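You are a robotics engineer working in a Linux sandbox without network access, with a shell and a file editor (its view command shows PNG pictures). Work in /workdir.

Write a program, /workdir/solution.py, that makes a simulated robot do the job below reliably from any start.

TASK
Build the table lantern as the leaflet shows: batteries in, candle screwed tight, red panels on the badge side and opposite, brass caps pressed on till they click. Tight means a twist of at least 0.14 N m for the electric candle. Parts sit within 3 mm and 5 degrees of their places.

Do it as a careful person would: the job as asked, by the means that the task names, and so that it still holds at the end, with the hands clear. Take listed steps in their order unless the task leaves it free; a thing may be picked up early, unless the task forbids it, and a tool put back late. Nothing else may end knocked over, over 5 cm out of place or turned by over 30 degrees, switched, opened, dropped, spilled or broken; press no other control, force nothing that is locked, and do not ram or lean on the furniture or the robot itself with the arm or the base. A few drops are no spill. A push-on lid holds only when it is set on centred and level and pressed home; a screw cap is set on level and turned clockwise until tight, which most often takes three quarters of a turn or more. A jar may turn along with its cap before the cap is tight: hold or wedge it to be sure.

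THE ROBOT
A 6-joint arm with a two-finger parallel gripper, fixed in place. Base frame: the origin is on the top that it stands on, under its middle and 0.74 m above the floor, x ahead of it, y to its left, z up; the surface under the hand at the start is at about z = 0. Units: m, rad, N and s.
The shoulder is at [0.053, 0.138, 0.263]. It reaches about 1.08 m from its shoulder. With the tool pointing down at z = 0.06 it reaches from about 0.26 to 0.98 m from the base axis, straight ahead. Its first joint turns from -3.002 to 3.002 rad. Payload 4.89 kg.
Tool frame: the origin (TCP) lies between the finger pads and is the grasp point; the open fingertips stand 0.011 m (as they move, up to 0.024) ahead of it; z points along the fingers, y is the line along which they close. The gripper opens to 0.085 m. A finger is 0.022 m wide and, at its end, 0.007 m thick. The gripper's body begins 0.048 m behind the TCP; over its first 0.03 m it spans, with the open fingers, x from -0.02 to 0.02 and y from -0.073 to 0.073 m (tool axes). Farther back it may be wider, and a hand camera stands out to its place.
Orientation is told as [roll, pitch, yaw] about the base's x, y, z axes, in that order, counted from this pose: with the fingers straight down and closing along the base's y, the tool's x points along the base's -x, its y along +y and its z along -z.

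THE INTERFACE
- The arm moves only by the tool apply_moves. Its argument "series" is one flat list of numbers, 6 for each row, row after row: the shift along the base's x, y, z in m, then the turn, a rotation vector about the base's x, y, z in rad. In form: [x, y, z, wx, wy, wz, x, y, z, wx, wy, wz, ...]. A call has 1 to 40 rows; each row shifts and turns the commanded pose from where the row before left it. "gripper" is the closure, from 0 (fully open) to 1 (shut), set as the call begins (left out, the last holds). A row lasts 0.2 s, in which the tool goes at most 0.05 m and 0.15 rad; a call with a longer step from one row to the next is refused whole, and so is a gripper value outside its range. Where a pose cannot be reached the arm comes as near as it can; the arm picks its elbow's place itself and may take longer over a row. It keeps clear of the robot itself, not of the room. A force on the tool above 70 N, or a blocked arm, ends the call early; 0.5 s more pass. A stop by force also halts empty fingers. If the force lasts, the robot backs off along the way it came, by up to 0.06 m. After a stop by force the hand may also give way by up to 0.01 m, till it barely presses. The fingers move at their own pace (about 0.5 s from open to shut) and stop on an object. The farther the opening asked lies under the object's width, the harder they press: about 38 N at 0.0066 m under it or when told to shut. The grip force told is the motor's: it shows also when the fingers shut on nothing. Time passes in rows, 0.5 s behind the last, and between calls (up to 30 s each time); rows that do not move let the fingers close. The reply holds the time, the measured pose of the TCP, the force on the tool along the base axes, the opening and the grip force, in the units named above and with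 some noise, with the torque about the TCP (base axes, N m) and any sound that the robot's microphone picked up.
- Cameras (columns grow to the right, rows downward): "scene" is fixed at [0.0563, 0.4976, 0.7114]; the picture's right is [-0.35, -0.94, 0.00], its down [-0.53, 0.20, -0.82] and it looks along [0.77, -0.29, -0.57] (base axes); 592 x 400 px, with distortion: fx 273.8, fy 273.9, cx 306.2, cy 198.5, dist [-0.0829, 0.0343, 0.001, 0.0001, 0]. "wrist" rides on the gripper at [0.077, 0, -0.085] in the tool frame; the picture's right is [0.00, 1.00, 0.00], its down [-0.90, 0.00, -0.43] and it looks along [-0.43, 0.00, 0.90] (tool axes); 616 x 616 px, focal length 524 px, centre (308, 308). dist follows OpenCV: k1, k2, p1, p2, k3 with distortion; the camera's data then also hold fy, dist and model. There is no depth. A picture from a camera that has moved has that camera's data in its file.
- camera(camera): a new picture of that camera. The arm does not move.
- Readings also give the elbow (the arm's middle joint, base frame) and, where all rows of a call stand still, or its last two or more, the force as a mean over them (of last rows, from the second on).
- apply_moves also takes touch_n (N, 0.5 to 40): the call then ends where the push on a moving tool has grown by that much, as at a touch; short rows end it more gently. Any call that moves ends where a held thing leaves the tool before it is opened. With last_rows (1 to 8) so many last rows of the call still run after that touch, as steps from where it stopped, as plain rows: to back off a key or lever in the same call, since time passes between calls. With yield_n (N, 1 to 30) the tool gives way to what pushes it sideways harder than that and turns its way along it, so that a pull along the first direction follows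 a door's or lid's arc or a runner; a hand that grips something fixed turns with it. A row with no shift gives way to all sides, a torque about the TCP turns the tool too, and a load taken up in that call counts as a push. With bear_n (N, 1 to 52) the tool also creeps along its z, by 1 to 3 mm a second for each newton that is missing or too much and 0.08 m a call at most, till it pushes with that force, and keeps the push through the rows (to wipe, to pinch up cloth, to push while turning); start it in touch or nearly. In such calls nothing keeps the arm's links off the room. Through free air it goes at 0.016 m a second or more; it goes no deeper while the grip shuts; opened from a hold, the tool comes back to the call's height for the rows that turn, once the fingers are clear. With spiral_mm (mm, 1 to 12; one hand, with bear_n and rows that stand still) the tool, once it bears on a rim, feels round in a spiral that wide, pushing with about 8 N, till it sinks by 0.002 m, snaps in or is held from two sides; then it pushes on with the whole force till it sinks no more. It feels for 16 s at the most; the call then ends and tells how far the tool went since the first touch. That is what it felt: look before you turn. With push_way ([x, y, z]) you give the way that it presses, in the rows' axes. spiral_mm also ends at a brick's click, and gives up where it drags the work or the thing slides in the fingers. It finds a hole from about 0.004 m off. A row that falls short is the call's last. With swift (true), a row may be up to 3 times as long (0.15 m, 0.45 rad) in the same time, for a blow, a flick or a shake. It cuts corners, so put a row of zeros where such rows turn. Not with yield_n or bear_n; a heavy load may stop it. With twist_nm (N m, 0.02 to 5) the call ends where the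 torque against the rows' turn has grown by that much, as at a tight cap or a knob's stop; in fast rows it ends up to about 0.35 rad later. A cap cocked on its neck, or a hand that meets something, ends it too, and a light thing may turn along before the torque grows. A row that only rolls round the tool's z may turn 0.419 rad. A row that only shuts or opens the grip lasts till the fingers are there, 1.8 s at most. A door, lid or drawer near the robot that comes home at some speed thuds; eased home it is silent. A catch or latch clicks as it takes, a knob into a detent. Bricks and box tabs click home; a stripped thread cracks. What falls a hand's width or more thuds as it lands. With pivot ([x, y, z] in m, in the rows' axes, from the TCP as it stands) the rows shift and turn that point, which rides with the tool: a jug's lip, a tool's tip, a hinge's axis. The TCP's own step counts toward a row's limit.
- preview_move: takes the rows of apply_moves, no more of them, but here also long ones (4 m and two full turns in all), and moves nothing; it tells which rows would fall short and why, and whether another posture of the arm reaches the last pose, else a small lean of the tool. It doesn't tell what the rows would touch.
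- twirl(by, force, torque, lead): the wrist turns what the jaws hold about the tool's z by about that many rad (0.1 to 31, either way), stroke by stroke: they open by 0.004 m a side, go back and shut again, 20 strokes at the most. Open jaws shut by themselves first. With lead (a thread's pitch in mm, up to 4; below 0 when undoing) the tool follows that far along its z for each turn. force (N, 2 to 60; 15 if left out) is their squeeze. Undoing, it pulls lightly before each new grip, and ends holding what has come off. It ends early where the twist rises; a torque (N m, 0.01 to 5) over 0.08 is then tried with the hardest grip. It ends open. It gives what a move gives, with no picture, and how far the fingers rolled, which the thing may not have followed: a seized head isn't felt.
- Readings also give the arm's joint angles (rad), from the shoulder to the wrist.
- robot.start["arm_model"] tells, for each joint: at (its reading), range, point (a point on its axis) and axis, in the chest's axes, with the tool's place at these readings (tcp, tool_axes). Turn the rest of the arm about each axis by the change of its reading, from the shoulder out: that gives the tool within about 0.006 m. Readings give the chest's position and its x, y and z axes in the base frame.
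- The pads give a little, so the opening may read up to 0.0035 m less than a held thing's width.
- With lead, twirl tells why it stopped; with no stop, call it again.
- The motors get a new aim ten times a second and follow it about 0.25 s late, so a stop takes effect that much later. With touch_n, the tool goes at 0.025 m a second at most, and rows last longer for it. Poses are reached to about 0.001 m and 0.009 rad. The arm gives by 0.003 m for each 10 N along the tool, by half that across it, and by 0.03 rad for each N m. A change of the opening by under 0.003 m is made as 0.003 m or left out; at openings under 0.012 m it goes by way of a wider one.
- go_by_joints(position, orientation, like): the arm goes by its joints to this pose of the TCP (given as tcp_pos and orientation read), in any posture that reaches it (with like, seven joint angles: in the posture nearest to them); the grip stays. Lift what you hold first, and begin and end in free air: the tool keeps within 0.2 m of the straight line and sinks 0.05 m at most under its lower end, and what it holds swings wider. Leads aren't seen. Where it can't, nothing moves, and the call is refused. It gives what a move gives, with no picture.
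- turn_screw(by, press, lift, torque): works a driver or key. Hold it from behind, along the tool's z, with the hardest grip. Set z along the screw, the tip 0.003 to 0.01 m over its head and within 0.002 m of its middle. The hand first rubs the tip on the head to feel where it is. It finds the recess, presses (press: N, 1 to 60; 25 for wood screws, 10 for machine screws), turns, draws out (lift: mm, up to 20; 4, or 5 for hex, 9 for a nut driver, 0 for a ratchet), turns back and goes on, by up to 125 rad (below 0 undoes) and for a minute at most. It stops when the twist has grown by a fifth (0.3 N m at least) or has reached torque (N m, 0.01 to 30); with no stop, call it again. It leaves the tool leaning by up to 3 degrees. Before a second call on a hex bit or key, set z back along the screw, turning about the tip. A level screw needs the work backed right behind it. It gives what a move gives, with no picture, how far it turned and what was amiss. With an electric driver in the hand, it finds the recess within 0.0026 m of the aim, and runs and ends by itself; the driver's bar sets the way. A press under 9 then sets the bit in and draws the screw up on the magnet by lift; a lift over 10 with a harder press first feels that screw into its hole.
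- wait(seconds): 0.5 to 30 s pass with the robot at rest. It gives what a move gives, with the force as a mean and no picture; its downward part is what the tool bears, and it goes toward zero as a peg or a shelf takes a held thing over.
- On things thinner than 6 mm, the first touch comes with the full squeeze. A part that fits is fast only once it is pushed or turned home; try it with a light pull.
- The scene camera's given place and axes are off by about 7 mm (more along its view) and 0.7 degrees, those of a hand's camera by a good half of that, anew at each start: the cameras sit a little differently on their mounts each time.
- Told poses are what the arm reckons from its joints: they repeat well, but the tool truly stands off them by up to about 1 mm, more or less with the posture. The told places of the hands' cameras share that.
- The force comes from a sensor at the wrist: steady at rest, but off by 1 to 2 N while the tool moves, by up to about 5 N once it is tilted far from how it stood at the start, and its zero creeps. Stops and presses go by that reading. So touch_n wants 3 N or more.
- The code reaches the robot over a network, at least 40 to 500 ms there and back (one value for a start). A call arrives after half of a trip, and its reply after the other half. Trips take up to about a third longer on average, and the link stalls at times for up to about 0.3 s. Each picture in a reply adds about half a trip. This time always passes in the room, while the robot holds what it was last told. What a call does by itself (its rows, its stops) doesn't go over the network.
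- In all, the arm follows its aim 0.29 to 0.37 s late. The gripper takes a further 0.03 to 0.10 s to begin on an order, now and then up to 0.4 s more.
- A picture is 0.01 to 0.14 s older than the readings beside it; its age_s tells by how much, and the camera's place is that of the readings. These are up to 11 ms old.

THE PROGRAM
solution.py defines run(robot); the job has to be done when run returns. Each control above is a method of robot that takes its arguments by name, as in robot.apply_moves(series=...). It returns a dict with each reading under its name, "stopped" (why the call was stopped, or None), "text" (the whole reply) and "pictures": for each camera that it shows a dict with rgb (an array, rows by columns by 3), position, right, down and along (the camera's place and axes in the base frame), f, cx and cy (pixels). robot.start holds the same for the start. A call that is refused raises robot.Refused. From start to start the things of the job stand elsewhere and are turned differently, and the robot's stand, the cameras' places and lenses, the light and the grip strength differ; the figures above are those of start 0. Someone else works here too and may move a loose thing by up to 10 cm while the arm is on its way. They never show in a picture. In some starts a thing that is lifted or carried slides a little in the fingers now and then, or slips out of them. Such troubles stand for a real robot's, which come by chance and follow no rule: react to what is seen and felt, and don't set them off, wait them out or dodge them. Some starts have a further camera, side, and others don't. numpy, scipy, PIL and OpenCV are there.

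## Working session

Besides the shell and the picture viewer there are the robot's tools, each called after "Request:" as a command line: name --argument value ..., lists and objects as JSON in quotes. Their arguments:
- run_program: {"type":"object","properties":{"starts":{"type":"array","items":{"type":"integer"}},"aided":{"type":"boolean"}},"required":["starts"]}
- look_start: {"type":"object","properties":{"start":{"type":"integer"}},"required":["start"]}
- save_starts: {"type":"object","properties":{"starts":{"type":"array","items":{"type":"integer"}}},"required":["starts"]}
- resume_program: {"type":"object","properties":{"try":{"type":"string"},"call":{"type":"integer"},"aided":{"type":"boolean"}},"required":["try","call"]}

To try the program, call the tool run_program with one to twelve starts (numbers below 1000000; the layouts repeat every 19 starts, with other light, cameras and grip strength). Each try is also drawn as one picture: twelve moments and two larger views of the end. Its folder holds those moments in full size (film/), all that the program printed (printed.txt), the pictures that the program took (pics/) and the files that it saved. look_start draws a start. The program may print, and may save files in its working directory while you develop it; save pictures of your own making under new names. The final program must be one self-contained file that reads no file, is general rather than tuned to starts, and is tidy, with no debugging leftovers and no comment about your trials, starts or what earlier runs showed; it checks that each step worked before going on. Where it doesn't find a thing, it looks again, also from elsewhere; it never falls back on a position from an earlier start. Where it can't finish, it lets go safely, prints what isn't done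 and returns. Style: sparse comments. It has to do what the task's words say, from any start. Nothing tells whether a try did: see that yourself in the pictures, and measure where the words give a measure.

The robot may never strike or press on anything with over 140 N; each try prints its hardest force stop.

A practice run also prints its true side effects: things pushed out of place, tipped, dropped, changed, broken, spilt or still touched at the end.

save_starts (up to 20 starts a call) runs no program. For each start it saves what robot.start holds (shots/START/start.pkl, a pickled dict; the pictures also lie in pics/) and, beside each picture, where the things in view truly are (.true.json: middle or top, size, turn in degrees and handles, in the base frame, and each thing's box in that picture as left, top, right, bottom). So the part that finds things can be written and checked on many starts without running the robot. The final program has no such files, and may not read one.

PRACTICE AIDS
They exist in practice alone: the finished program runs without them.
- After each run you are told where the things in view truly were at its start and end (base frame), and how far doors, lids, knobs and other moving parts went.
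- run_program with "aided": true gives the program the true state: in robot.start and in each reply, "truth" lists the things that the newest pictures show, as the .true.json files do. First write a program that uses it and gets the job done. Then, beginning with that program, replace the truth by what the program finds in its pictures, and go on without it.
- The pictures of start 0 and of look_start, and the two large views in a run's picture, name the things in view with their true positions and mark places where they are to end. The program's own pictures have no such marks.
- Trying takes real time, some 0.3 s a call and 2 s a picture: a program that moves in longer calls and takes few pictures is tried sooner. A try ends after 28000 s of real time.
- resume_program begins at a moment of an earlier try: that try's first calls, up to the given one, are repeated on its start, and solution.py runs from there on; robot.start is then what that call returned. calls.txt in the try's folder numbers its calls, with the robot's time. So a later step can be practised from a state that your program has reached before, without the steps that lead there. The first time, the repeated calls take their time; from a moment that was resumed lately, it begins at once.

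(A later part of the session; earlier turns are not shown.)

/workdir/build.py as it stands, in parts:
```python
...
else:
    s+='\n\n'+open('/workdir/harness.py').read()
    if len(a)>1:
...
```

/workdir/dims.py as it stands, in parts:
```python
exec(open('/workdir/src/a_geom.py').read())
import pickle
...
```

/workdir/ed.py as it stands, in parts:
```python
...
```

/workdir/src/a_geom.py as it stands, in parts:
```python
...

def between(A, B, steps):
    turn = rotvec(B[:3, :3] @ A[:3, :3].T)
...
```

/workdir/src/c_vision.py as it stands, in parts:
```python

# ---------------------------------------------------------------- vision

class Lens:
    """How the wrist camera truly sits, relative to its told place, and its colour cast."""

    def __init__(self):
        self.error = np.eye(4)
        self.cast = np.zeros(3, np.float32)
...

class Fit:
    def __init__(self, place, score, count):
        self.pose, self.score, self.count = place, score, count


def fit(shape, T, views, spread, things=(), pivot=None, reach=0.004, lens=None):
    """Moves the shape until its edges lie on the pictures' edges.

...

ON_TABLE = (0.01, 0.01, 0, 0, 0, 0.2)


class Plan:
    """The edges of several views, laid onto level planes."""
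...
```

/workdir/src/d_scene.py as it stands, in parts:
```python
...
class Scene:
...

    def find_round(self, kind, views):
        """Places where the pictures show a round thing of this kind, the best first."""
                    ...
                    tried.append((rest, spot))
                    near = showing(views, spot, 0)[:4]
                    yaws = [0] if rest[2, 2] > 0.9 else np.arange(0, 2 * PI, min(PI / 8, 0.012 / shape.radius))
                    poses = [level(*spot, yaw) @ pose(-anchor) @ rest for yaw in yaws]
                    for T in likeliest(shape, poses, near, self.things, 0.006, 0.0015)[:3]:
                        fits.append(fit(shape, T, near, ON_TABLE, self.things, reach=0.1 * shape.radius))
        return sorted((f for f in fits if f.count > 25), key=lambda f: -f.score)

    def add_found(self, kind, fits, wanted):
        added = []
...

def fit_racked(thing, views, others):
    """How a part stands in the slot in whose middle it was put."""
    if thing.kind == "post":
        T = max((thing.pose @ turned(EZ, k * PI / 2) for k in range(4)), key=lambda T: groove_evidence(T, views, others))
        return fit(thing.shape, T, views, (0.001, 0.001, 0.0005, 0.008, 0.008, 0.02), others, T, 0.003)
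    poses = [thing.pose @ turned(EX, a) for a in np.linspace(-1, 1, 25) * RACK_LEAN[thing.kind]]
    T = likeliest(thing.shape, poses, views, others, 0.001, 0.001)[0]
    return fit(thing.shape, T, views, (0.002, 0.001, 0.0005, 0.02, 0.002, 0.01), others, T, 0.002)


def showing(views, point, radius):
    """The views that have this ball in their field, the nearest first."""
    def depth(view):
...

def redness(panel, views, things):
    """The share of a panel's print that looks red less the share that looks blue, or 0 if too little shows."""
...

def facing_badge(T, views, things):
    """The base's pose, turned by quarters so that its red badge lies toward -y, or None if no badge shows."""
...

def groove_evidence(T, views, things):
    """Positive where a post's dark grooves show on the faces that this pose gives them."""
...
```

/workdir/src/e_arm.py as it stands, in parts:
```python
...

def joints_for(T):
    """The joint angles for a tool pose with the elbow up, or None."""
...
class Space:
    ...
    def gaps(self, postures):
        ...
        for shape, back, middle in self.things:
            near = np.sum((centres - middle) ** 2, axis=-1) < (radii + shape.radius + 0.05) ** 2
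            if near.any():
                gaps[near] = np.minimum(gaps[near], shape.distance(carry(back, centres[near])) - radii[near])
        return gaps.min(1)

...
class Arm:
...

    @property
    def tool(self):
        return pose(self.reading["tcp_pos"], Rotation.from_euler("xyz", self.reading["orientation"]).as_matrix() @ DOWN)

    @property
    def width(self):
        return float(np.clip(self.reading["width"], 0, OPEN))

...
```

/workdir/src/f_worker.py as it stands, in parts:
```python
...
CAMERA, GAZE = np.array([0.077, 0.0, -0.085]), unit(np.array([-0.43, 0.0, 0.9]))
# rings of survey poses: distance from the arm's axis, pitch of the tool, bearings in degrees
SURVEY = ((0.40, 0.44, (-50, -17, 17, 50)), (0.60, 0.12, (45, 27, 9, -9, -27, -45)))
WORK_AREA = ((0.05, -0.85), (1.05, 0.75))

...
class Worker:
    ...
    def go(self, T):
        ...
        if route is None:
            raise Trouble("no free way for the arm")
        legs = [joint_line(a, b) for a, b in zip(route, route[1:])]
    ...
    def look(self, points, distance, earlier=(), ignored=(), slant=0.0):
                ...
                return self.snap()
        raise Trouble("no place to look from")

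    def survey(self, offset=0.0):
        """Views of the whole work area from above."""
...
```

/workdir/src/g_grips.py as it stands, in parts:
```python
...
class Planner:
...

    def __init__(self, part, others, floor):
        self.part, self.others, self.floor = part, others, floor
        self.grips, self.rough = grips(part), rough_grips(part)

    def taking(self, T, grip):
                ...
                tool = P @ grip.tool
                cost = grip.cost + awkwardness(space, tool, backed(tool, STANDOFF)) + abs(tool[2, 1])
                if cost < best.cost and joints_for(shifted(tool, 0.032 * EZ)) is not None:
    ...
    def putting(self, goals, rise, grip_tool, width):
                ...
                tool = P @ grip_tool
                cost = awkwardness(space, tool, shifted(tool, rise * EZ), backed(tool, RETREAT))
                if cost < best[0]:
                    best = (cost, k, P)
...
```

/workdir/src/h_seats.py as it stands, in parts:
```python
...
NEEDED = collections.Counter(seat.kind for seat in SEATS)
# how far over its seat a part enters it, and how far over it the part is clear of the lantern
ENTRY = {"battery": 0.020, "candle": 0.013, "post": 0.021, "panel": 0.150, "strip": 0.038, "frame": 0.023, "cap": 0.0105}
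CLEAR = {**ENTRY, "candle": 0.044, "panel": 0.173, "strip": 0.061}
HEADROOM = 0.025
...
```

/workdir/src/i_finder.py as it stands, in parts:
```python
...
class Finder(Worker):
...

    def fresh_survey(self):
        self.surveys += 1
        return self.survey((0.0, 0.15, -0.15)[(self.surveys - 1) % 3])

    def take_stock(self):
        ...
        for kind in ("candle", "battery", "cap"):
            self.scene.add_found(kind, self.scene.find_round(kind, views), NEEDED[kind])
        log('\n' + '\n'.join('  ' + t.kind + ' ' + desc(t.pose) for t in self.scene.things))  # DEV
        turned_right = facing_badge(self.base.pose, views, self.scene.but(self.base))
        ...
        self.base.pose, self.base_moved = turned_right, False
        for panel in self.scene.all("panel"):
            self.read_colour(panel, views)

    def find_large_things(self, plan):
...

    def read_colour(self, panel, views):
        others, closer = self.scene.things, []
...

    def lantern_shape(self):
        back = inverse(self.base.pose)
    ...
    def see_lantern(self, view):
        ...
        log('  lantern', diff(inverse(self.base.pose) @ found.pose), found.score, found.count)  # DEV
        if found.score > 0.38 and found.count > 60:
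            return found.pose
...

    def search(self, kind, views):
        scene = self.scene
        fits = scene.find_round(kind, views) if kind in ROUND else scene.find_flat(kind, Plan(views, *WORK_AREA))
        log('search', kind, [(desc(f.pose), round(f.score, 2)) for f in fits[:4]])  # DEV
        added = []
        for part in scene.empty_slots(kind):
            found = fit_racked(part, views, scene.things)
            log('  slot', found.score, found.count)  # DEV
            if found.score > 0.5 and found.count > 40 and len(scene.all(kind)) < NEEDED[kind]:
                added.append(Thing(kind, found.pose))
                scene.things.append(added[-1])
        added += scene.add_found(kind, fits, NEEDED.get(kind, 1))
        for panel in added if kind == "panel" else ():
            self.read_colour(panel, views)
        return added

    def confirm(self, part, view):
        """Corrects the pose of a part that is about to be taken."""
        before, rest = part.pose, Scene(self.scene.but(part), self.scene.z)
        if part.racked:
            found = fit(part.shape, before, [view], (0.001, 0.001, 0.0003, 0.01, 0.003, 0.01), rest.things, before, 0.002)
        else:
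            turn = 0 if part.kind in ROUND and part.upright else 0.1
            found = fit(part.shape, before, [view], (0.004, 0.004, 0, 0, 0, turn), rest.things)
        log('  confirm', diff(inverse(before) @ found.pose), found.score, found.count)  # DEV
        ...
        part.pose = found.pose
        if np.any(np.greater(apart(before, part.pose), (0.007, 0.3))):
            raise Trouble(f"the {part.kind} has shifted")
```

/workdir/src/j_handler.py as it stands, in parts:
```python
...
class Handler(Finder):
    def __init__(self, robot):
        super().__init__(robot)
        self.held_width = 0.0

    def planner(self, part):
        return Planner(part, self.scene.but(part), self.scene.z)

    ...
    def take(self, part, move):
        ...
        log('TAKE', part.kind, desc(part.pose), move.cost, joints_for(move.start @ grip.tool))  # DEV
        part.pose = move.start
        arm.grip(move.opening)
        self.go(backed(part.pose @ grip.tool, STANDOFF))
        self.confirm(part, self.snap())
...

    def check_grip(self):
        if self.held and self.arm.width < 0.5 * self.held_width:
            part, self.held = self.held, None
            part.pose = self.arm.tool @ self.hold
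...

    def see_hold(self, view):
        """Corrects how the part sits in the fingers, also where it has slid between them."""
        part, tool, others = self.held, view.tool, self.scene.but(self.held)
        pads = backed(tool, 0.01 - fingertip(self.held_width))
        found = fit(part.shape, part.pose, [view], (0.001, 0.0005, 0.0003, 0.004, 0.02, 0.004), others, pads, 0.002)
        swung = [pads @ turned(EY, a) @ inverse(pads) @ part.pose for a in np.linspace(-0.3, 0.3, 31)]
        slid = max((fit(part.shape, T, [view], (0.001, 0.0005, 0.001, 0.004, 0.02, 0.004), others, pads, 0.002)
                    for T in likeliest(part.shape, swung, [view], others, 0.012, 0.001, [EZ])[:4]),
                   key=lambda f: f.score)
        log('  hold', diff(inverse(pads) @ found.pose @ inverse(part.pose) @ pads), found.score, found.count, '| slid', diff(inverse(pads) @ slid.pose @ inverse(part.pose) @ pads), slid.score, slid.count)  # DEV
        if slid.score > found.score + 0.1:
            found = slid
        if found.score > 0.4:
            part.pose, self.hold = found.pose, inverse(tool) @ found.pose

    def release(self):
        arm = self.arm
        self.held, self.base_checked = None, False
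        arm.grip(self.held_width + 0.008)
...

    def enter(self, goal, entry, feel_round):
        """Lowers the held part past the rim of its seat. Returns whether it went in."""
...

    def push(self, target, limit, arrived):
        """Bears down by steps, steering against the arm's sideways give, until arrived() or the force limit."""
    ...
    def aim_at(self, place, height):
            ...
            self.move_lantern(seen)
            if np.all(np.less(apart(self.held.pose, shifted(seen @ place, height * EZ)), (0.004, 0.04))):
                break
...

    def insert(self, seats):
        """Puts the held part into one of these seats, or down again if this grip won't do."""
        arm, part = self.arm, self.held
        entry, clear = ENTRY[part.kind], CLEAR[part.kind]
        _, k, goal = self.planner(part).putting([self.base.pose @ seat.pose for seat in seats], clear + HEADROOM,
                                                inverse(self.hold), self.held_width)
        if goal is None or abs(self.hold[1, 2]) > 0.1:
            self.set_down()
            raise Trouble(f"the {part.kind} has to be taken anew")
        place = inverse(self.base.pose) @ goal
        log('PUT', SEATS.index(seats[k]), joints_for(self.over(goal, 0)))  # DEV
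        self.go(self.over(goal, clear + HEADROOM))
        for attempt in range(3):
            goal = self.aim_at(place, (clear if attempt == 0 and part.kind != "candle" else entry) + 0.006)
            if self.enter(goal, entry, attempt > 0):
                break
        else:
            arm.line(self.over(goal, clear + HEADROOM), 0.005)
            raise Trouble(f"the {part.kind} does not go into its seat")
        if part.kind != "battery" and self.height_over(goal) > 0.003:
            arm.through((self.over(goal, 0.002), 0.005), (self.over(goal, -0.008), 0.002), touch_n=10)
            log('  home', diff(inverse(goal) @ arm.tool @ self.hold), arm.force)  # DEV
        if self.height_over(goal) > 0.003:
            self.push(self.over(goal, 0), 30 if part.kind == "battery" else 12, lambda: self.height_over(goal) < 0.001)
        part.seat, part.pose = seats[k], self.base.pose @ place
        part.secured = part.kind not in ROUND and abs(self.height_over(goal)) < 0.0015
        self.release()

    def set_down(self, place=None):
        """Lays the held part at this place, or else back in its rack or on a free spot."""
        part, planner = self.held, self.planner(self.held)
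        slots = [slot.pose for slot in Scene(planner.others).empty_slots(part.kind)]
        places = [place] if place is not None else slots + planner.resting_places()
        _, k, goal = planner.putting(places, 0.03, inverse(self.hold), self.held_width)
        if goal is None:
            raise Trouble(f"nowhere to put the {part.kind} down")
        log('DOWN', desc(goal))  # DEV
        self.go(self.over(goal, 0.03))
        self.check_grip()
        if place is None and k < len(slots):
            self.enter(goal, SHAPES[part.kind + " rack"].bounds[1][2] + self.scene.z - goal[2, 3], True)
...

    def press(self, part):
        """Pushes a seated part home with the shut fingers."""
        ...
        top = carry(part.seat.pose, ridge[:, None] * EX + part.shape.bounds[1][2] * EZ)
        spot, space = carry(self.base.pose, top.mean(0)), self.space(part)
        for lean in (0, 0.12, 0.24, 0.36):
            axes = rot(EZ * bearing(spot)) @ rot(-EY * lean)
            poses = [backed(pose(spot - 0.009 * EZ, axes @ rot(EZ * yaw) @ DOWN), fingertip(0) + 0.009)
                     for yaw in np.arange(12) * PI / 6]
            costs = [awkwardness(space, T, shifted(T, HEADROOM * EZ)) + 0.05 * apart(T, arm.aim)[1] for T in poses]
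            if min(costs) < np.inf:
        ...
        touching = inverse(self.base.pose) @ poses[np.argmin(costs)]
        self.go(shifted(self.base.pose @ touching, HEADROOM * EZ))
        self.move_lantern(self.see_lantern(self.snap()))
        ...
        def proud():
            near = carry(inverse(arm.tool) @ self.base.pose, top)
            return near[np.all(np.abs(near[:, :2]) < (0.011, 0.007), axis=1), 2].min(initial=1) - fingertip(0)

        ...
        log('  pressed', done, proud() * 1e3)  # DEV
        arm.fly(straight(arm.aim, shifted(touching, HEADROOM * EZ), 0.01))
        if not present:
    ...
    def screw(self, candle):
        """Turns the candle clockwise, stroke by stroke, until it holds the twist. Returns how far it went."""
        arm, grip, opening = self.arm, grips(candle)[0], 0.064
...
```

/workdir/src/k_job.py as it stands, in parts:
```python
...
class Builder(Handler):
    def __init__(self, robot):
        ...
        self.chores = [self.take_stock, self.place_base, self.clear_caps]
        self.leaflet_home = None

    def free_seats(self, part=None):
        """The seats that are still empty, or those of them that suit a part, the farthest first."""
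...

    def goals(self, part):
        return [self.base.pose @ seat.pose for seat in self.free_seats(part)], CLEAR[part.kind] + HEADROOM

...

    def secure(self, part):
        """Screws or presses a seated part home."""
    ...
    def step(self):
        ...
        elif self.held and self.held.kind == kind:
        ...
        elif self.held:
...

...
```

```bash
cd /workdir && cp -r src src_bak_026 && python3 - <<'EOF'
from ed import *
# vision
edit('src/c_vision.py',
('''class Fit:
    def __init__(self, place, score, count):
        self.pose, self.score, self.count = place, score, count
''','''class Fit:
    """A pose, the share of its edge points that the pictures bear out, and how far that is beyond chance."""

    def __init__(self, place, score, count):
        self.pose, self.score, self.count = place, score, count
        self.support = (score - CHANCE) * np.sqrt(count)
'''),
('''# ---------------------------------------------------------------- vision

''','''# ---------------------------------------------------------------- vision

CHANCE = 0.3
ON_TABLE = (0.01, 0.01, 0, 0, 0, 0.2)


'''),
('''ON_TABLE = (0.01, 0.01, 0, 0, 0, 0.2)


class Plan''','class Plan'))

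# scene
swap('src/d_scene.py','def fit_racked','def showing','''def fit_racked(thing, views, others):
    """How a part stands in the slot in whose middle it was put."""
    if thing.kind == "post":
        turns, spread = [turned(EZ, k * PI / 2) for k in range(4)], (0.001, 0.001, 0.0005, 0.008, 0.008, 0.02)
    else:
        turns = [turned(EX, a) for a in np.linspace(-1, 1, 25) * RACK_LEAN[thing.kind]]
        spread = (0.002, 0.001, 0.0005, 0.02, 0.002, 0.01)
    T = likeliest(thing.shape, [thing.pose @ turn for turn in turns], views, others, 0.001, 0.001)[0]
    return fit(thing.shape, T, views, spread, others, T, 0.003 if thing.kind == "post" else 0.002)


''')
swap('src/d_scene.py','def groove_evidence',None,'''def shows_groove(T, face, view, things):
    """Whether a view shows a dark groove along this face of a post."""
    line = np.linspace(0.04, 0.165, 16)[:, None] * EZ + 0.009 * face
    lanes = [carry(T, line + off * np.cross(EZ, face)) for off in (-0.006, 0, 0.006)]
    seen = view.sees(lanes[0], things) & view.sees(lanes[2], things)
    if seen.sum() < 4 or unit(carry(inverse(T), view.pose[:3, 3]) - 0.12 * EZ) @ face < 0.2:
        return False
    left, middle, right = (sample(view.logs, view.project(lane[seen]))[:, 0] for lane in lanes)
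    return np.median(np.minimum(left, right) - middle) > 0.25


def facing_grooves(T, views, things):
    """A post's pose, turned by quarters to suit its two grooves, or None unless both show."""
    dark = np.array([any(shows_groove(T, face, v, things) for v in views) for face in (EX, EY, -EX, -EY)])
    turns = np.flatnonzero(dark & np.roll(dark, -1))
    return T @ turned(EZ, turns[0] * PI / 2) if len(turns) == 1 else None
''')
swap('src/d_scene.py','def redness','def facing_badge','''def is_red(T, views, things):
    """Whether a panel's print is red rather than blue, or None if too little of it shows."""
    x, z = (grid.ravel() for grid in np.meshgrid(np.linspace(-0.04, 0.04, 9), np.linspace(0.02, 0.095, 9)))
    tints = [np.zeros((0, 3))]
    for view in views:
        facing = unit(carry(inverse(T), view.pose[:3, 3]))[1]
        if abs(facing) > 0.2:
            tints.append(tint_at(carry(T, np.c_[x, 0 * x + 0.004 * np.sign(facing), z]), [view], things))
    t = np.concatenate(tints)
    share = np.mean(t[:, 0] - t[:, 1] > 0.7) - np.mean(t[:, 0] - t[:, 2] < -0.1) if len(t) > 25 else 0.0
    return bool(share > 0) if abs(share) > 0.08 else None


''')
swap('src/d_scene.py','    def find_round','    def add_found','''    def surfaces(self, view, pixel, height):
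        """Where a pixel's ray is at this height over the table, and over any low top that it meets."""
        yield view.hit(pixel, self.z + height)
        for thing in self.things:
            if thing.kind in (*RACKS, "base", "holder"):
                spot = view.hit(pixel, self.z + thing.shape.boxes[0][1][2] + height)
                if thing.shape.distance(carry(inverse(thing.pose), [spot - (height + 0.001) * EZ]))[0] < 0:
                    yield spot

    def colour_spots(self, kind, views):
        """Each patch of a round thing's colour: its place, and a pose of the thing with the patch at the origin."""
        for (cue, along), rest in itertools.product(CUES[kind], RESTS[kind]):
            anchor, spots = carry(rest, along * EZ), []
            least, most = (0.035, 0.075) if cue is creamy else (0.004, 0.03)
            for view in views:
                _, _, stats, middles = cv2.connectedComponentsWithStats(cue(view.tints).astype(np.uint8))
                for area, pixel in zip(stats[1:, cv2.CC_STAT_AREA], middles[1:]):
                    for spot in self.surfaces(view, pixel, anchor[2]) if area > 12 else ():
                        size = np.sqrt(area) * np.linalg.norm(spot - view.pose[:3, 3]) / view.focal
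                        if (least < size < most and spot[0] > 0.1 and np.hypot(*spot[:2]) < 1.1
                                and all(np.linalg.norm(spot - s) > 0.005 for s in spots)
                                and view.sees(spot[None], self.things)[0]):
                            spots.append(spot)
                            yield spot, pose(-anchor) @ rest

    def find_round(self, kind, views):
        """Places where the pictures show a round thing of this kind, the best first."""
        shape, fits = SHAPES[kind], []
        for spot, rest in self.colour_spots(kind, views):
            near = showing(views, spot, 0)[:4]
            yaws = [0] if rest[2, 2] > 0.9 else np.arange(0, 2 * PI, min(PI / 8, 0.012 / shape.radius))
            for T in likeliest(shape, [level(*spot, yaw) @ rest for yaw in yaws], near, self.things, 0.006, 0.0015)[:3]:
                fits.append(fit(shape, T, near, ON_TABLE, self.things, reach=0.1 * shape.radius))
        return sorted((f for f in fits if f.count > 25), key=lambda f: -f.score)

''')

# survey
edit('src/f_worker.py',
('''# rings of survey poses: distance from the arm's axis, pitch of the tool, bearings in degrees
SURVEY = ((0.40, 0.44, (-50, -17, 17, 50)), (0.60, 0.12, (45, 27, 9, -9, -27, -45)))
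''','''# arcs of survey poses: distance from the arm's axis, pitch of the tool, bearings in degrees
SURVEY_AHEAD = ((0.40, 0.44, (-17, 17, 50)), (0.60, 0.12, (45, 27, 9, -9, -27)))
SURVEY_ASIDE = ((0.60, 0.12, (-45,)), (0.40, 0.44, (-50,)))
'''))
swap('src/f_worker.py','    def survey',None,'''    def survey(self, arcs, offset):
        """Views of the work area from above, from those poses that are free."""
        views = []
        self.withdraw()
        for radius, pitch, bearings in arcs:
            for angle in np.radians(bearings) + offset:
                spot = SHOULDER[:2] + radius * np.array([np.cos(angle), np.sin(angle)])
                T = pose((*spot, 0.42), rot(EZ * angle) @ rot(EY * pitch) @ DOWN)
                if self.space().gap(T) > 0.005:
                    self.go(T)
                    views.append(self.snap())
        return views
''')

# planner
edit('src/g_grips.py',
('''    def __init__(self, part, others, floor):
        self.part, self.others, self.floor = part, others, floor
        self.grips, self.rough = grips(part), rough_grips(part)
''','''    def __init__(self, part, others, floor, tried=()):
        self.part, self.others, self.floor, self.tried = part, others, floor, tried
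        self.grips, self.rough = grips(part), rough_grips(part)

    def wariness(self, tool):
        """A cost on tool poses that were tried in vain more than once."""
        return max(sum(near(tool, T, 0.01, 0.3) for T in self.tried) - 1, 0)
'''),
('''backed(tool, STANDOFF)) + abs(tool[2, 1])''','''backed(tool, STANDOFF)) + abs(tool[2, 1]) + self.wariness(tool)'''),
('''backed(tool, RETREAT))
                if cost < best[0]''','''backed(tool, RETREAT)) + self.wariness(tool)
                if cost < best[0]'''))
edit('src/a_geom.py',
('''def between(''','''def near(A, B, distance, angle):
    return bool(np.all(np.less(apart(A, B), (distance, angle))))


def between('''))
edit('src/d_scene.py',
('''            near = showing(views, spot, 0)[:4]
''','''            best = showing(views, spot, 0)[:4]
'''),
('''for yaw in yaws], near, self''','for yaw in yaws], best, self'),('fit(shape, T, near, ON','fit(shape, T, best, ON'))
edit('src/e_arm.py',
('''            near = np.sum((centres - middle) ** 2, axis=-1) < (radii + shape.radius + 0.05) ** 2
            if near.any():
                gaps[near] = np.minimum(gaps[near], shape.distance(carry(back, centres[near])) - radii[near])
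''','''            close = np.sum((centres - middle) ** 2, axis=-1) < (radii + shape.radius + 0.05) ** 2
            if close.any():
                gaps[close] = np.minimum(gaps[close], shape.distance(carry(back, centres[close])) - radii[close])
'''))

edit('src/h_seats.py',
('''# how far over its seat a part enters it, and how far over it the part is clear of the lantern
''','''# how far over its seat a part meets the rim, is surely past the rim, and is clear of the lantern
'''),
('''CLEAR = {''','''INSIDE = {"battery": 0.0175, "candle": 0.009, "post": 0.013, "panel": 0.142, "strip": 0.030, "frame": 0.015, "cap": 0.0065}
CLEAR = {'''))

# finder
edit('src/i_finder.py',
('''    def fresh_survey(self):
        self.surveys += 1
        return self.survey((0.0, 0.15, -0.15)[(self.surveys - 1) % 3])
''','''    def free_seats(self, kind=None):
        taken = [t.seat for t in self.seated]
        return [seat for seat in SEATS if seat not in taken and kind in (None, seat.kind)]

    def fresh_survey(self):
        """Views of the whole table. The arm swings wide only once the tall leaflet has been looked for."""
        offset = (0.0, 0.15, -0.15)[self.surveys % 3]
        self.surveys += 1
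        views = self.survey(SURVEY_AHEAD, offset)
        if not self.scene.all("leaflet"):
            self.scene.add_found("leaflet", self.scene.find_flat("leaflet", Plan(views, *WORK_AREA)), 1)
            log('early leaflet', [desc(t.pose) for t in self.scene.all('leaflet')])  # DEV
        return views + self.survey(SURVEY_ASIDE, offset)
'''),
('''            self.scene.add_found(kind, self.scene.find_round(kind, views), NEEDED[kind])
''','''            self.follow_hints(kind, views)
'''),
('''        for panel in self.scene.all("panel"):
            self.read_colour(panel, views)
''','''        for part in self.scene.all("post") + self.scene.all("panel"):
            views += self.read_marks(part, views)
'''),
('''        if found.score > 0.38 and found.count > 60:''','''        if found.support > 1.5:'''),
('''np.any(np.greater(apart(before, part.pose), (0.007, 0.3)))''','not near(before, part.pose, 0.007, 0.3)'))
swap('src/i_finder.py','    def read_colour','    def lantern_shape','''    def follow_hints(self, kind, views):
        """Adds the round things that these views hint at and that a close look bears out."""
        scene, visited, added = self.scene, [], []
        for hint in scene.find_round(kind, views):
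            guess, close = Thing(kind, hint.pose), []
            if len(scene.all(kind)) == NEEDED[kind] or hint.score < CHANCE or len(visited) > 7:
                break
            if scene.room_for(guess) and all(np.linalg.norm(guess.centre - spot) > 0.04 for spot in visited):
                visited.append(guess.centre)
                while len(close) < 2 and scene.room_for(guess):
                    try:
                        close.append(self.look(carry(guess.pose, guess.shape.cloud), 0.25, close))
                    except Blocked:
                        added += scene.add_found(kind, [hint], NEEDED[kind])
                        break
                    added += scene.add_found(kind, scene.find_round(kind, close), NEEDED[kind])
                    log('  hint', kind, desc(hint.pose), hint.score, '->', [desc(t.pose) for t in added[-1:]])  # DEV
        return added

    def read_marks(self, part, views):
        """Reads a panel's colour or where a post's grooves lie. Returns the closer views that this took."""
        panel, closer = part.kind == "panel", []
        read, things = (is_red, self.scene.things) if panel else (facing_grooves, self.scene.but(part))
        while (reading := read(part.pose, views + closer, things)) is None:
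            if len(closer) == 6:
                self.forget(part)
                raise Trouble(f"the sides of a {part.kind} are not to be seen")
            closer.append(self.look(part.centre[None] + 0.03 * EZ, 0.3, closer, [part]))
        log('  marks', part.kind, len(closer))  # DEV
        if panel:
            part.red = reading
        else:
            part.pose = reading
        return closer

''')
swap('src/i_finder.py','    def search','    def confirm','''    def search(self, kind, views):
        """Adds missing things of this kind that show in their rack, in a seat or on the table."""
        scene, wanted, added = self.scene, NEEDED.get(kind, 1), []
        fits = [(fit_racked(part, views, scene.things), None) for part in scene.empty_slots(kind)]
        for seat in self.free_seats(kind):
            fits.append((fit(SHAPES[kind], self.base.pose @ seat.pose, views, (0.0005, 0.0005, 0.002, 0, 0, 0),
                             scene.things, reach=0.003), seat))
        log('  slots', [(round(f.score, 2), f.count) for f, _ in fits])  # DEV
        for found, seat in sorted(fits, key=lambda pair: -pair[0].score):
            if found.score > 0.55 and found.count > 40 and len(scene.all(kind)) < wanted:
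                added.append(Thing(kind, self.base.pose @ seat.pose if seat else found.pose))
                added[-1].seat = seat
                scene.things.append(added[-1])
        if kind in ROUND:
            added += self.follow_hints(kind, views)
        else:
            added += scene.add_found(kind, scene.find_flat(kind, Plan(views, *WORK_AREA)), wanted)
        log('search', kind, [desc(t.pose) for t in added])  # DEV
        for part in added:
            if kind in ("post", "panel") and not part.seat:
                self.read_marks(part, views)
        return added

''')
edit('src/e_arm.py',('''def joints_for''','''class Blocked(Trouble):
    """The arm cannot get to where it should."""


def joints_for'''))
edit('src/f_worker.py',('raise Trouble("no free way','raise Blocked("no free way'),('raise Trouble("no place to look','raise Blocked("no place to look'))

# handler
edit('src/j_handler.py',
('''        self.held_width = 0.0
''','''        self.held_width, self.tried = 0.0, []
'''),
('return Planner(part, self.scene.but(part), self.scene.z)','return Planner(part, self.scene.but(part), self.scene.z, self.tried)'),
('''        part.pose = move.start
''','''        part.pose = move.start
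        self.tried.append(part.pose @ grip.tool)
'''),
('''    def check_grip(self):
        if self.held and self.arm.width < 0.5 * self.held_width:
''','''    @property
    def grip_lost(self):
        return self.arm.width < 0.5 * self.held_width

    def check_grip(self):
        if self.held and self.grip_lost:
'''),
('''np.all(np.less(apart(self.held.pose, shifted(seen @ place, height * EZ)), (0.004, 0.04)))''','near(self.held.pose, shifted(seen @ place, height * EZ), 0.004, 0.04)'),
('''            near = carry(inverse(arm.tool) @ self.base.pose, top)
            return near[np.all(np.abs(near[:, :2])''','''            ahead = carry(inverse(arm.tool) @ self.base.pose, top)
            return ahead[np.all(np.abs(ahead[:, :2])'''),
('''        spot, space = carry(self.base.pose, top.mean(0)), self.space(part)
''','''        spot, space = carry(self.base.pose, top.mean(0)), self.space(part)
        rise = max(INSIDE[part.kind] + 0.008, HEADROOM) * EZ
'''),
('shifted(T, HEADROOM * EZ)) + 0.05','shifted(T, rise)) + 0.05'),
('self.go(shifted(self.base.pose @ touching, HEADROOM * EZ))','self.go(shifted(self.base.pose @ touching, rise))'),
('shifted(touching, HEADROOM * EZ), 0.01))','shifted(touching, rise), 0.01))'),
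(' until it holds the twist. Returns how far it went.',' until it holds the twist.'))
swap('src/j_handler.py','    def see_hold','    def release','''    def see_hold(self, view):
        """Corrects how the part sits in the fingers, also where a flat-sided one has slid between them."""
        part, tool, others = self.held, view.tool, self.scene.but(self.held)
        pads = backed(tool, 0.01 - fingertip(self.held_width))
        found = fit(part.shape, part.pose, [view], (0.001, 0.0005, 0.0003, 0.004, 0.02, 0.004), others, pads, 0.002)
        log('  hold', diff(inverse(pads) @ found.pose @ inverse(part.pose) @ pads), found.score, found.count)  # DEV
        if part.kind not in ROUND:
            swung = [pads @ turned(EY, a) @ inverse(pads) @ part.pose for a in np.linspace(-0.3, 0.3, 31)]
            slid = max((fit(part.shape, T, [view], (0.001, 0.0005, 0.001, 0.004, 0.02, 0.004), others, pads, 0.002)
                        for T in likeliest(part.shape, swung, [view], others, 0.012, 0.001, [EZ])[:4]),
                       key=lambda f: f.support)
            if slid.support > found.support + 1.5:
                log('  SLID', diff(inverse(pads) @ slid.pose @ inverse(part.pose) @ pads), slid.score, slid.count)  # DEV
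                found = slid
        if found.score > 0.4:
            part.pose, self.hold = found.pose, inverse(tool) @ found.pose

''')
swap('src/j_handler.py','    def enter','    def push','''    def lower(self, goal, *stages):
        """Lowers the held part through these heights, each with its stride, until it meets something."""
        gentle = 6 if self.held.kind in ("panel", "strip") else 10
        self.arm.through(*[(self.over(goal, height), stride) for height, stride in stages], touch_n=gentle)
        log('  lower', diff(inverse(goal) @ self.arm.tool @ self.hold), self.arm.force)  # DEV

    def enter(self, goal, inside, feel_round):
        """Lowers the held part past the rim of its seat. Returns whether it got below that height."""
        self.lower(goal, (self.height_over(goal) - 0.002, 0.002), (inside - 0.007, 0.002))
        if feel_round and self.height_over(goal) > inside:
            self.check_grip()
            self.arm.follow([self.arm.aim] * 2, bear_n=8, spiral_mm=3, push_way=[0.0, 0.0, -1.0])
            log('  spiral', diff(inverse(goal) @ self.arm.tool @ self.hold), self.arm.force)  # DEV
        return self.height_over(goal) < inside

    def bring_home(self, goal):
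        """Takes a part that has entered its seat to the bottom. Returns whether it is deep enough to be let go."""
        kind = self.held.kind
        if kind != "battery" and self.height_over(goal) > 0.003 and not self.grip_lost:
            self.lower(goal, (0.002, 0.005), (-0.008, 0.002))
        if kind in ROUND and self.height_over(goal) > 0.003 and not self.grip_lost:
            self.push(self.over(goal, 0), 30 if kind == "battery" else 12, lambda: self.height_over(goal) < 0.001)
        return kind in ROUND or self.grip_lost or self.height_over(goal) < 0.007

''')
swap('src/j_handler.py','    def insert','    def press','''    def insert(self, seats):
        """Puts the held part into one of these seats, or down again if this grip won't do."""
        part = self.held
        entry, clear = ENTRY[part.kind], CLEAR[part.kind]
        _, k, goal = self.planner(part).putting([self.base.pose @ seat.pose for seat in seats], clear + HEADROOM,
                                                inverse(self.hold), self.held_width)
        if goal is None or abs(self.hold[1, 2]) > 0.1:
            self.set_down()
            raise Trouble(f"the {part.kind} has to be taken anew")
        place = inverse(self.base.pose) @ goal
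        log('PUT', SEATS.index(seats[k]), joints_for(self.over(goal, 0)))  # DEV
        self.tried.append(self.over(goal, 0))
        self.go(self.over(goal, clear + HEADROOM))
        for attempt in range(3):
            again = attempt > 0 or part.kind == "candle"
            goal = self.aim_at(place, (entry if again else clear) + 0.006)
            if self.enter(goal, INSIDE[part.kind], again) and self.bring_home(goal):
                part.seat, part.pose = seats[k], self.base.pose @ place
                part.secured = part.kind not in ROUND and not self.grip_lost and abs(self.height_over(goal)) < 0.0015
                return self.release()
        self.arm.line(self.over(goal, clear + HEADROOM), 0.005)
        self.set_down()
        raise Trouble(f"the {part.kind} does not go into its seat")

    def set_down(self, place=None):
        """Lays the held part at this place, or else back in its rack or on a free spot."""
        part, planner = self.held, self.planner(self.held)
        slots = [slot.pose for slot in Scene(planner.others).empty_slots(part.kind)]
        places = [place] if place is not None else slots + planner.resting_places()
        _, k, goal = planner.putting(places, 0.03, inverse(self.hold), self.held_width)
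        if goal is None:
            raise Trouble(f"nowhere to put the {part.kind} down")
        log('DOWN', desc(goal))  # DEV
        self.tried.append(self.over(goal, 0))
        self.go(self.over(goal, 0.03))
        self.check_grip()
        if place is None and k < len(slots) and not self.enter(goal, 0.006, True):
            self.arm.line(self.over(goal, 0.03), 0.005)
            raise Trouble(f"the {part.kind} does not go back into its rack")
        self.arm.through((self.over(goal, min(0.005, self.height_over(goal))), 0.005), (self.over(goal, -0.002), 0.001), touch_n=4)
        part.pose = goal
        self.release()

''')

# job
swap('src/k_job.py','    def free_seats','    def goals','''    def seats_for(self, part):
        """The empty seats that suit a part, the farthest first."""
        return sorted((seat for seat in self.free_seats(part.kind) if seat.red == part.red),
                      key=lambda seat: -np.hypot(*(self.base.pose @ seat.pose)[:2, 3]))

''')
edit('src/k_job.py',
('for seat in self.free_seats(part)], CLEAR','for seat in self.seats_for(part)], CLEAR'),
('self.insert(self.free_seats(self.held))','self.insert(self.seats_for(self.held))'),
('''        self.leaflet_home = None

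    def seats''','''        self.leaflet_home, self.unsettled = None, False

    def seats'''),
('done, fruitless, self.unsettled = 0, 0, False','done = fruitless = 0'),
('''            count = sum(t.secured for t in self.seated)
            done, fruitless = max(done, count), 0 if count > done else fruitless + 1
''','''            fruitless += 1
            if sum(t.secured for t in self.seated) > done:
                done, fruitless, self.tried = done + 1, 0, []
'''),
('''            self.slide(self.scene.all("leaflet")[0], self.leaflet_home)
            self.leaflet_home = None
''','''            self.return_leaflet()
'''),
('''    def secure(''','''    def return_leaflet(self):
        if not self.scene.all("leaflet"):
            self.restock("leaflet")
        self.slide(self.scene.all("leaflet")[0], self.leaflet_home)
        self.leaflet_home = None

    def secure('''),
('''        self.attempt(self.withdraw)
''','''        if self.leaflet_home is not None and not self.held:
            self.attempt(self.return_leaflet)
        self.attempt(self.withdraw)
'''))
EOF
cat dev.py | head -40; grep -n "read_colour\|redness\|groove_evidence" src/*.py; python3 - <<'EOF'
import json,glob
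f=sorted(glob.glob('/workdir/shots/*/pics/*.true.json')+glob.glob('/workdir/shots/*/*.true.json'))[0]; d=json.load(open(f)); print(f); print(json.dumps(d)[:1500])
EOF
```

```text
import glob,pickle,time,sys
for _f in sorted(glob.glob('/workdir/src/[a-y]_*.py')): exec(compile(open(_f).read(),_f,'exec'))
from mont import mont
log=print
np.set_printoptions(suppress=True,linewidth=160,precision=4)
def loadv(f,lens):
    d=pickle.load(open(f,'rb')); v=View(d,lens,pose(d['tcp'],d['R']),d.get('width',0.085)); v.truth=d.get('truth'); return v
def desc(T): return f'({T[0,3]*1e3:.1f},{T[1,3]*1e3:.1f},{T[2,3]*1e3:.1f}) yaw {np.degrees(heading(T[:3,0] if abs(T[2,2])>.7 else T[:3,2])):.1f} tilt {np.degrees(np.arccos(np.clip(T[2,2],-1,1))):.1f}'
def draw(v,things,sc=1,gam=0.7,others=()):
    im=cv2.resize((255*(v.rgb[...,::-1]/255)**gam).astype(np.uint8),None,fx=sc,fy=sc,interpolation=cv2.INTER_CUBIC if sc>=1 else cv2.INTER_AREA)
    v=v.without_load()
    for t in things:
        _,px,_=visible_edges(t.shape,t.pose,v,[o for o in list(things)+list(others) if o is not t])
        for u in np.round((px+.5)*sc-.5).astype(int): im[u[1],u[0]]=(0,255,0)
    return im
/workdir/shots/0/pics/000_scene.true.json
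{"time_s": 0.0, "things": [{"name": "lantern base", "centre": [0.537, 0.071, 0.028], "size": [0.156, 0.156, 0.055], "yaw": 45.0, "tilt": 0, "foot_top_z": [0.0, 0.055], "box": [348, 239, 407, 294]}, {"name": "lantern battery", "centre": [0.58, -0.055, 0.025], "size": [0.014, 0.014, 0.05], "yaw": 46.0, "tilt": 0, "foot_top_z": [0.0, 0.051], "box": [400, 238, 406, 251]}, {"name": "lantern battery", "centre": [0.489, 0.206, 0.025], "size": [0.014, 0.014, 0.05], "yaw": -169.0, "tilt": 0, "foot_top_z": [0.0, 0.051], "box": [345, 281, 352, 294]}, {"name": "grooved post", "centre": [0.596, 0.257, 0.102], "size": [0.018, 0.018, 0.194], "yaw": 45.0, "tilt": 0, "foot_top_z": [0.005, 0.199], "box": [315, 225, 324, 270]}, {"name": "grooved post", "centre": [0.635, 0.295, 0.102], "size": [0.018, 0.018, 0.194], "yaw": 135.0, "tilt": 0, "foot_top_z": [0.005, 0.199], "box": [298, 220, 307, 263]}, {"name": "grooved post", "centre": [0.673, 0.334, 0.102], "size": [0.018, 0.018, 0.194], "yaw": 45.0, "tilt": 0, "foot_top_z": [0.005, 0.199], "box": [282, 215, 292, 258]}, {"name": "grooved post", "centre": [0.712, 0.373, 0.102], "size": [0.018, 0.018, 0.194], "yaw": -45.0, "tilt": 0, "foot_top_z": [0.005, 0.199], "box": [266, 210, 277, 254]}, {"name": "red paper panel", "centre": [0.258, -0.138, 0.06], "size": [0.107, 0.005, 0.112], "yaw": 135.0, "tilt": 3, "foot_top_z": [0.004, 0.116], "box": [494, 277, 521, 332]}, {"name": "lattice strip", "centre": [0.377, -0.253, 0.023], "size": [0.107, 0.005, 
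```

```bash
cd /workdir && python3 - <<'EOF'
from ed import *
edit('harness.py',('''    return v
Worker.snap''','''    tr = self.arm.robot.truth
    if tr and self.held:
        tr = tr['things'] if isinstance(tr, dict) else tr
        c = [t for t in tr if self.held.kind in t['name'] and 'rack' not in t['name'] and 'holder' not in t['name'] and 'centre' in t]
        if c:
            t = min(c, key=lambda t: np.linalg.norm(self.held.centre - t['centre'])); d = (t['centre'] - self.held.centre) * 1e3
            log('  true' if np.linalg.norm(d) < 2.2 else '  TRUE', d.round(1), 'tilt', t['tilt'])
    return v
Worker.snap'''))
EOF
python3 build.py full.py
```

```text
(no output)
```

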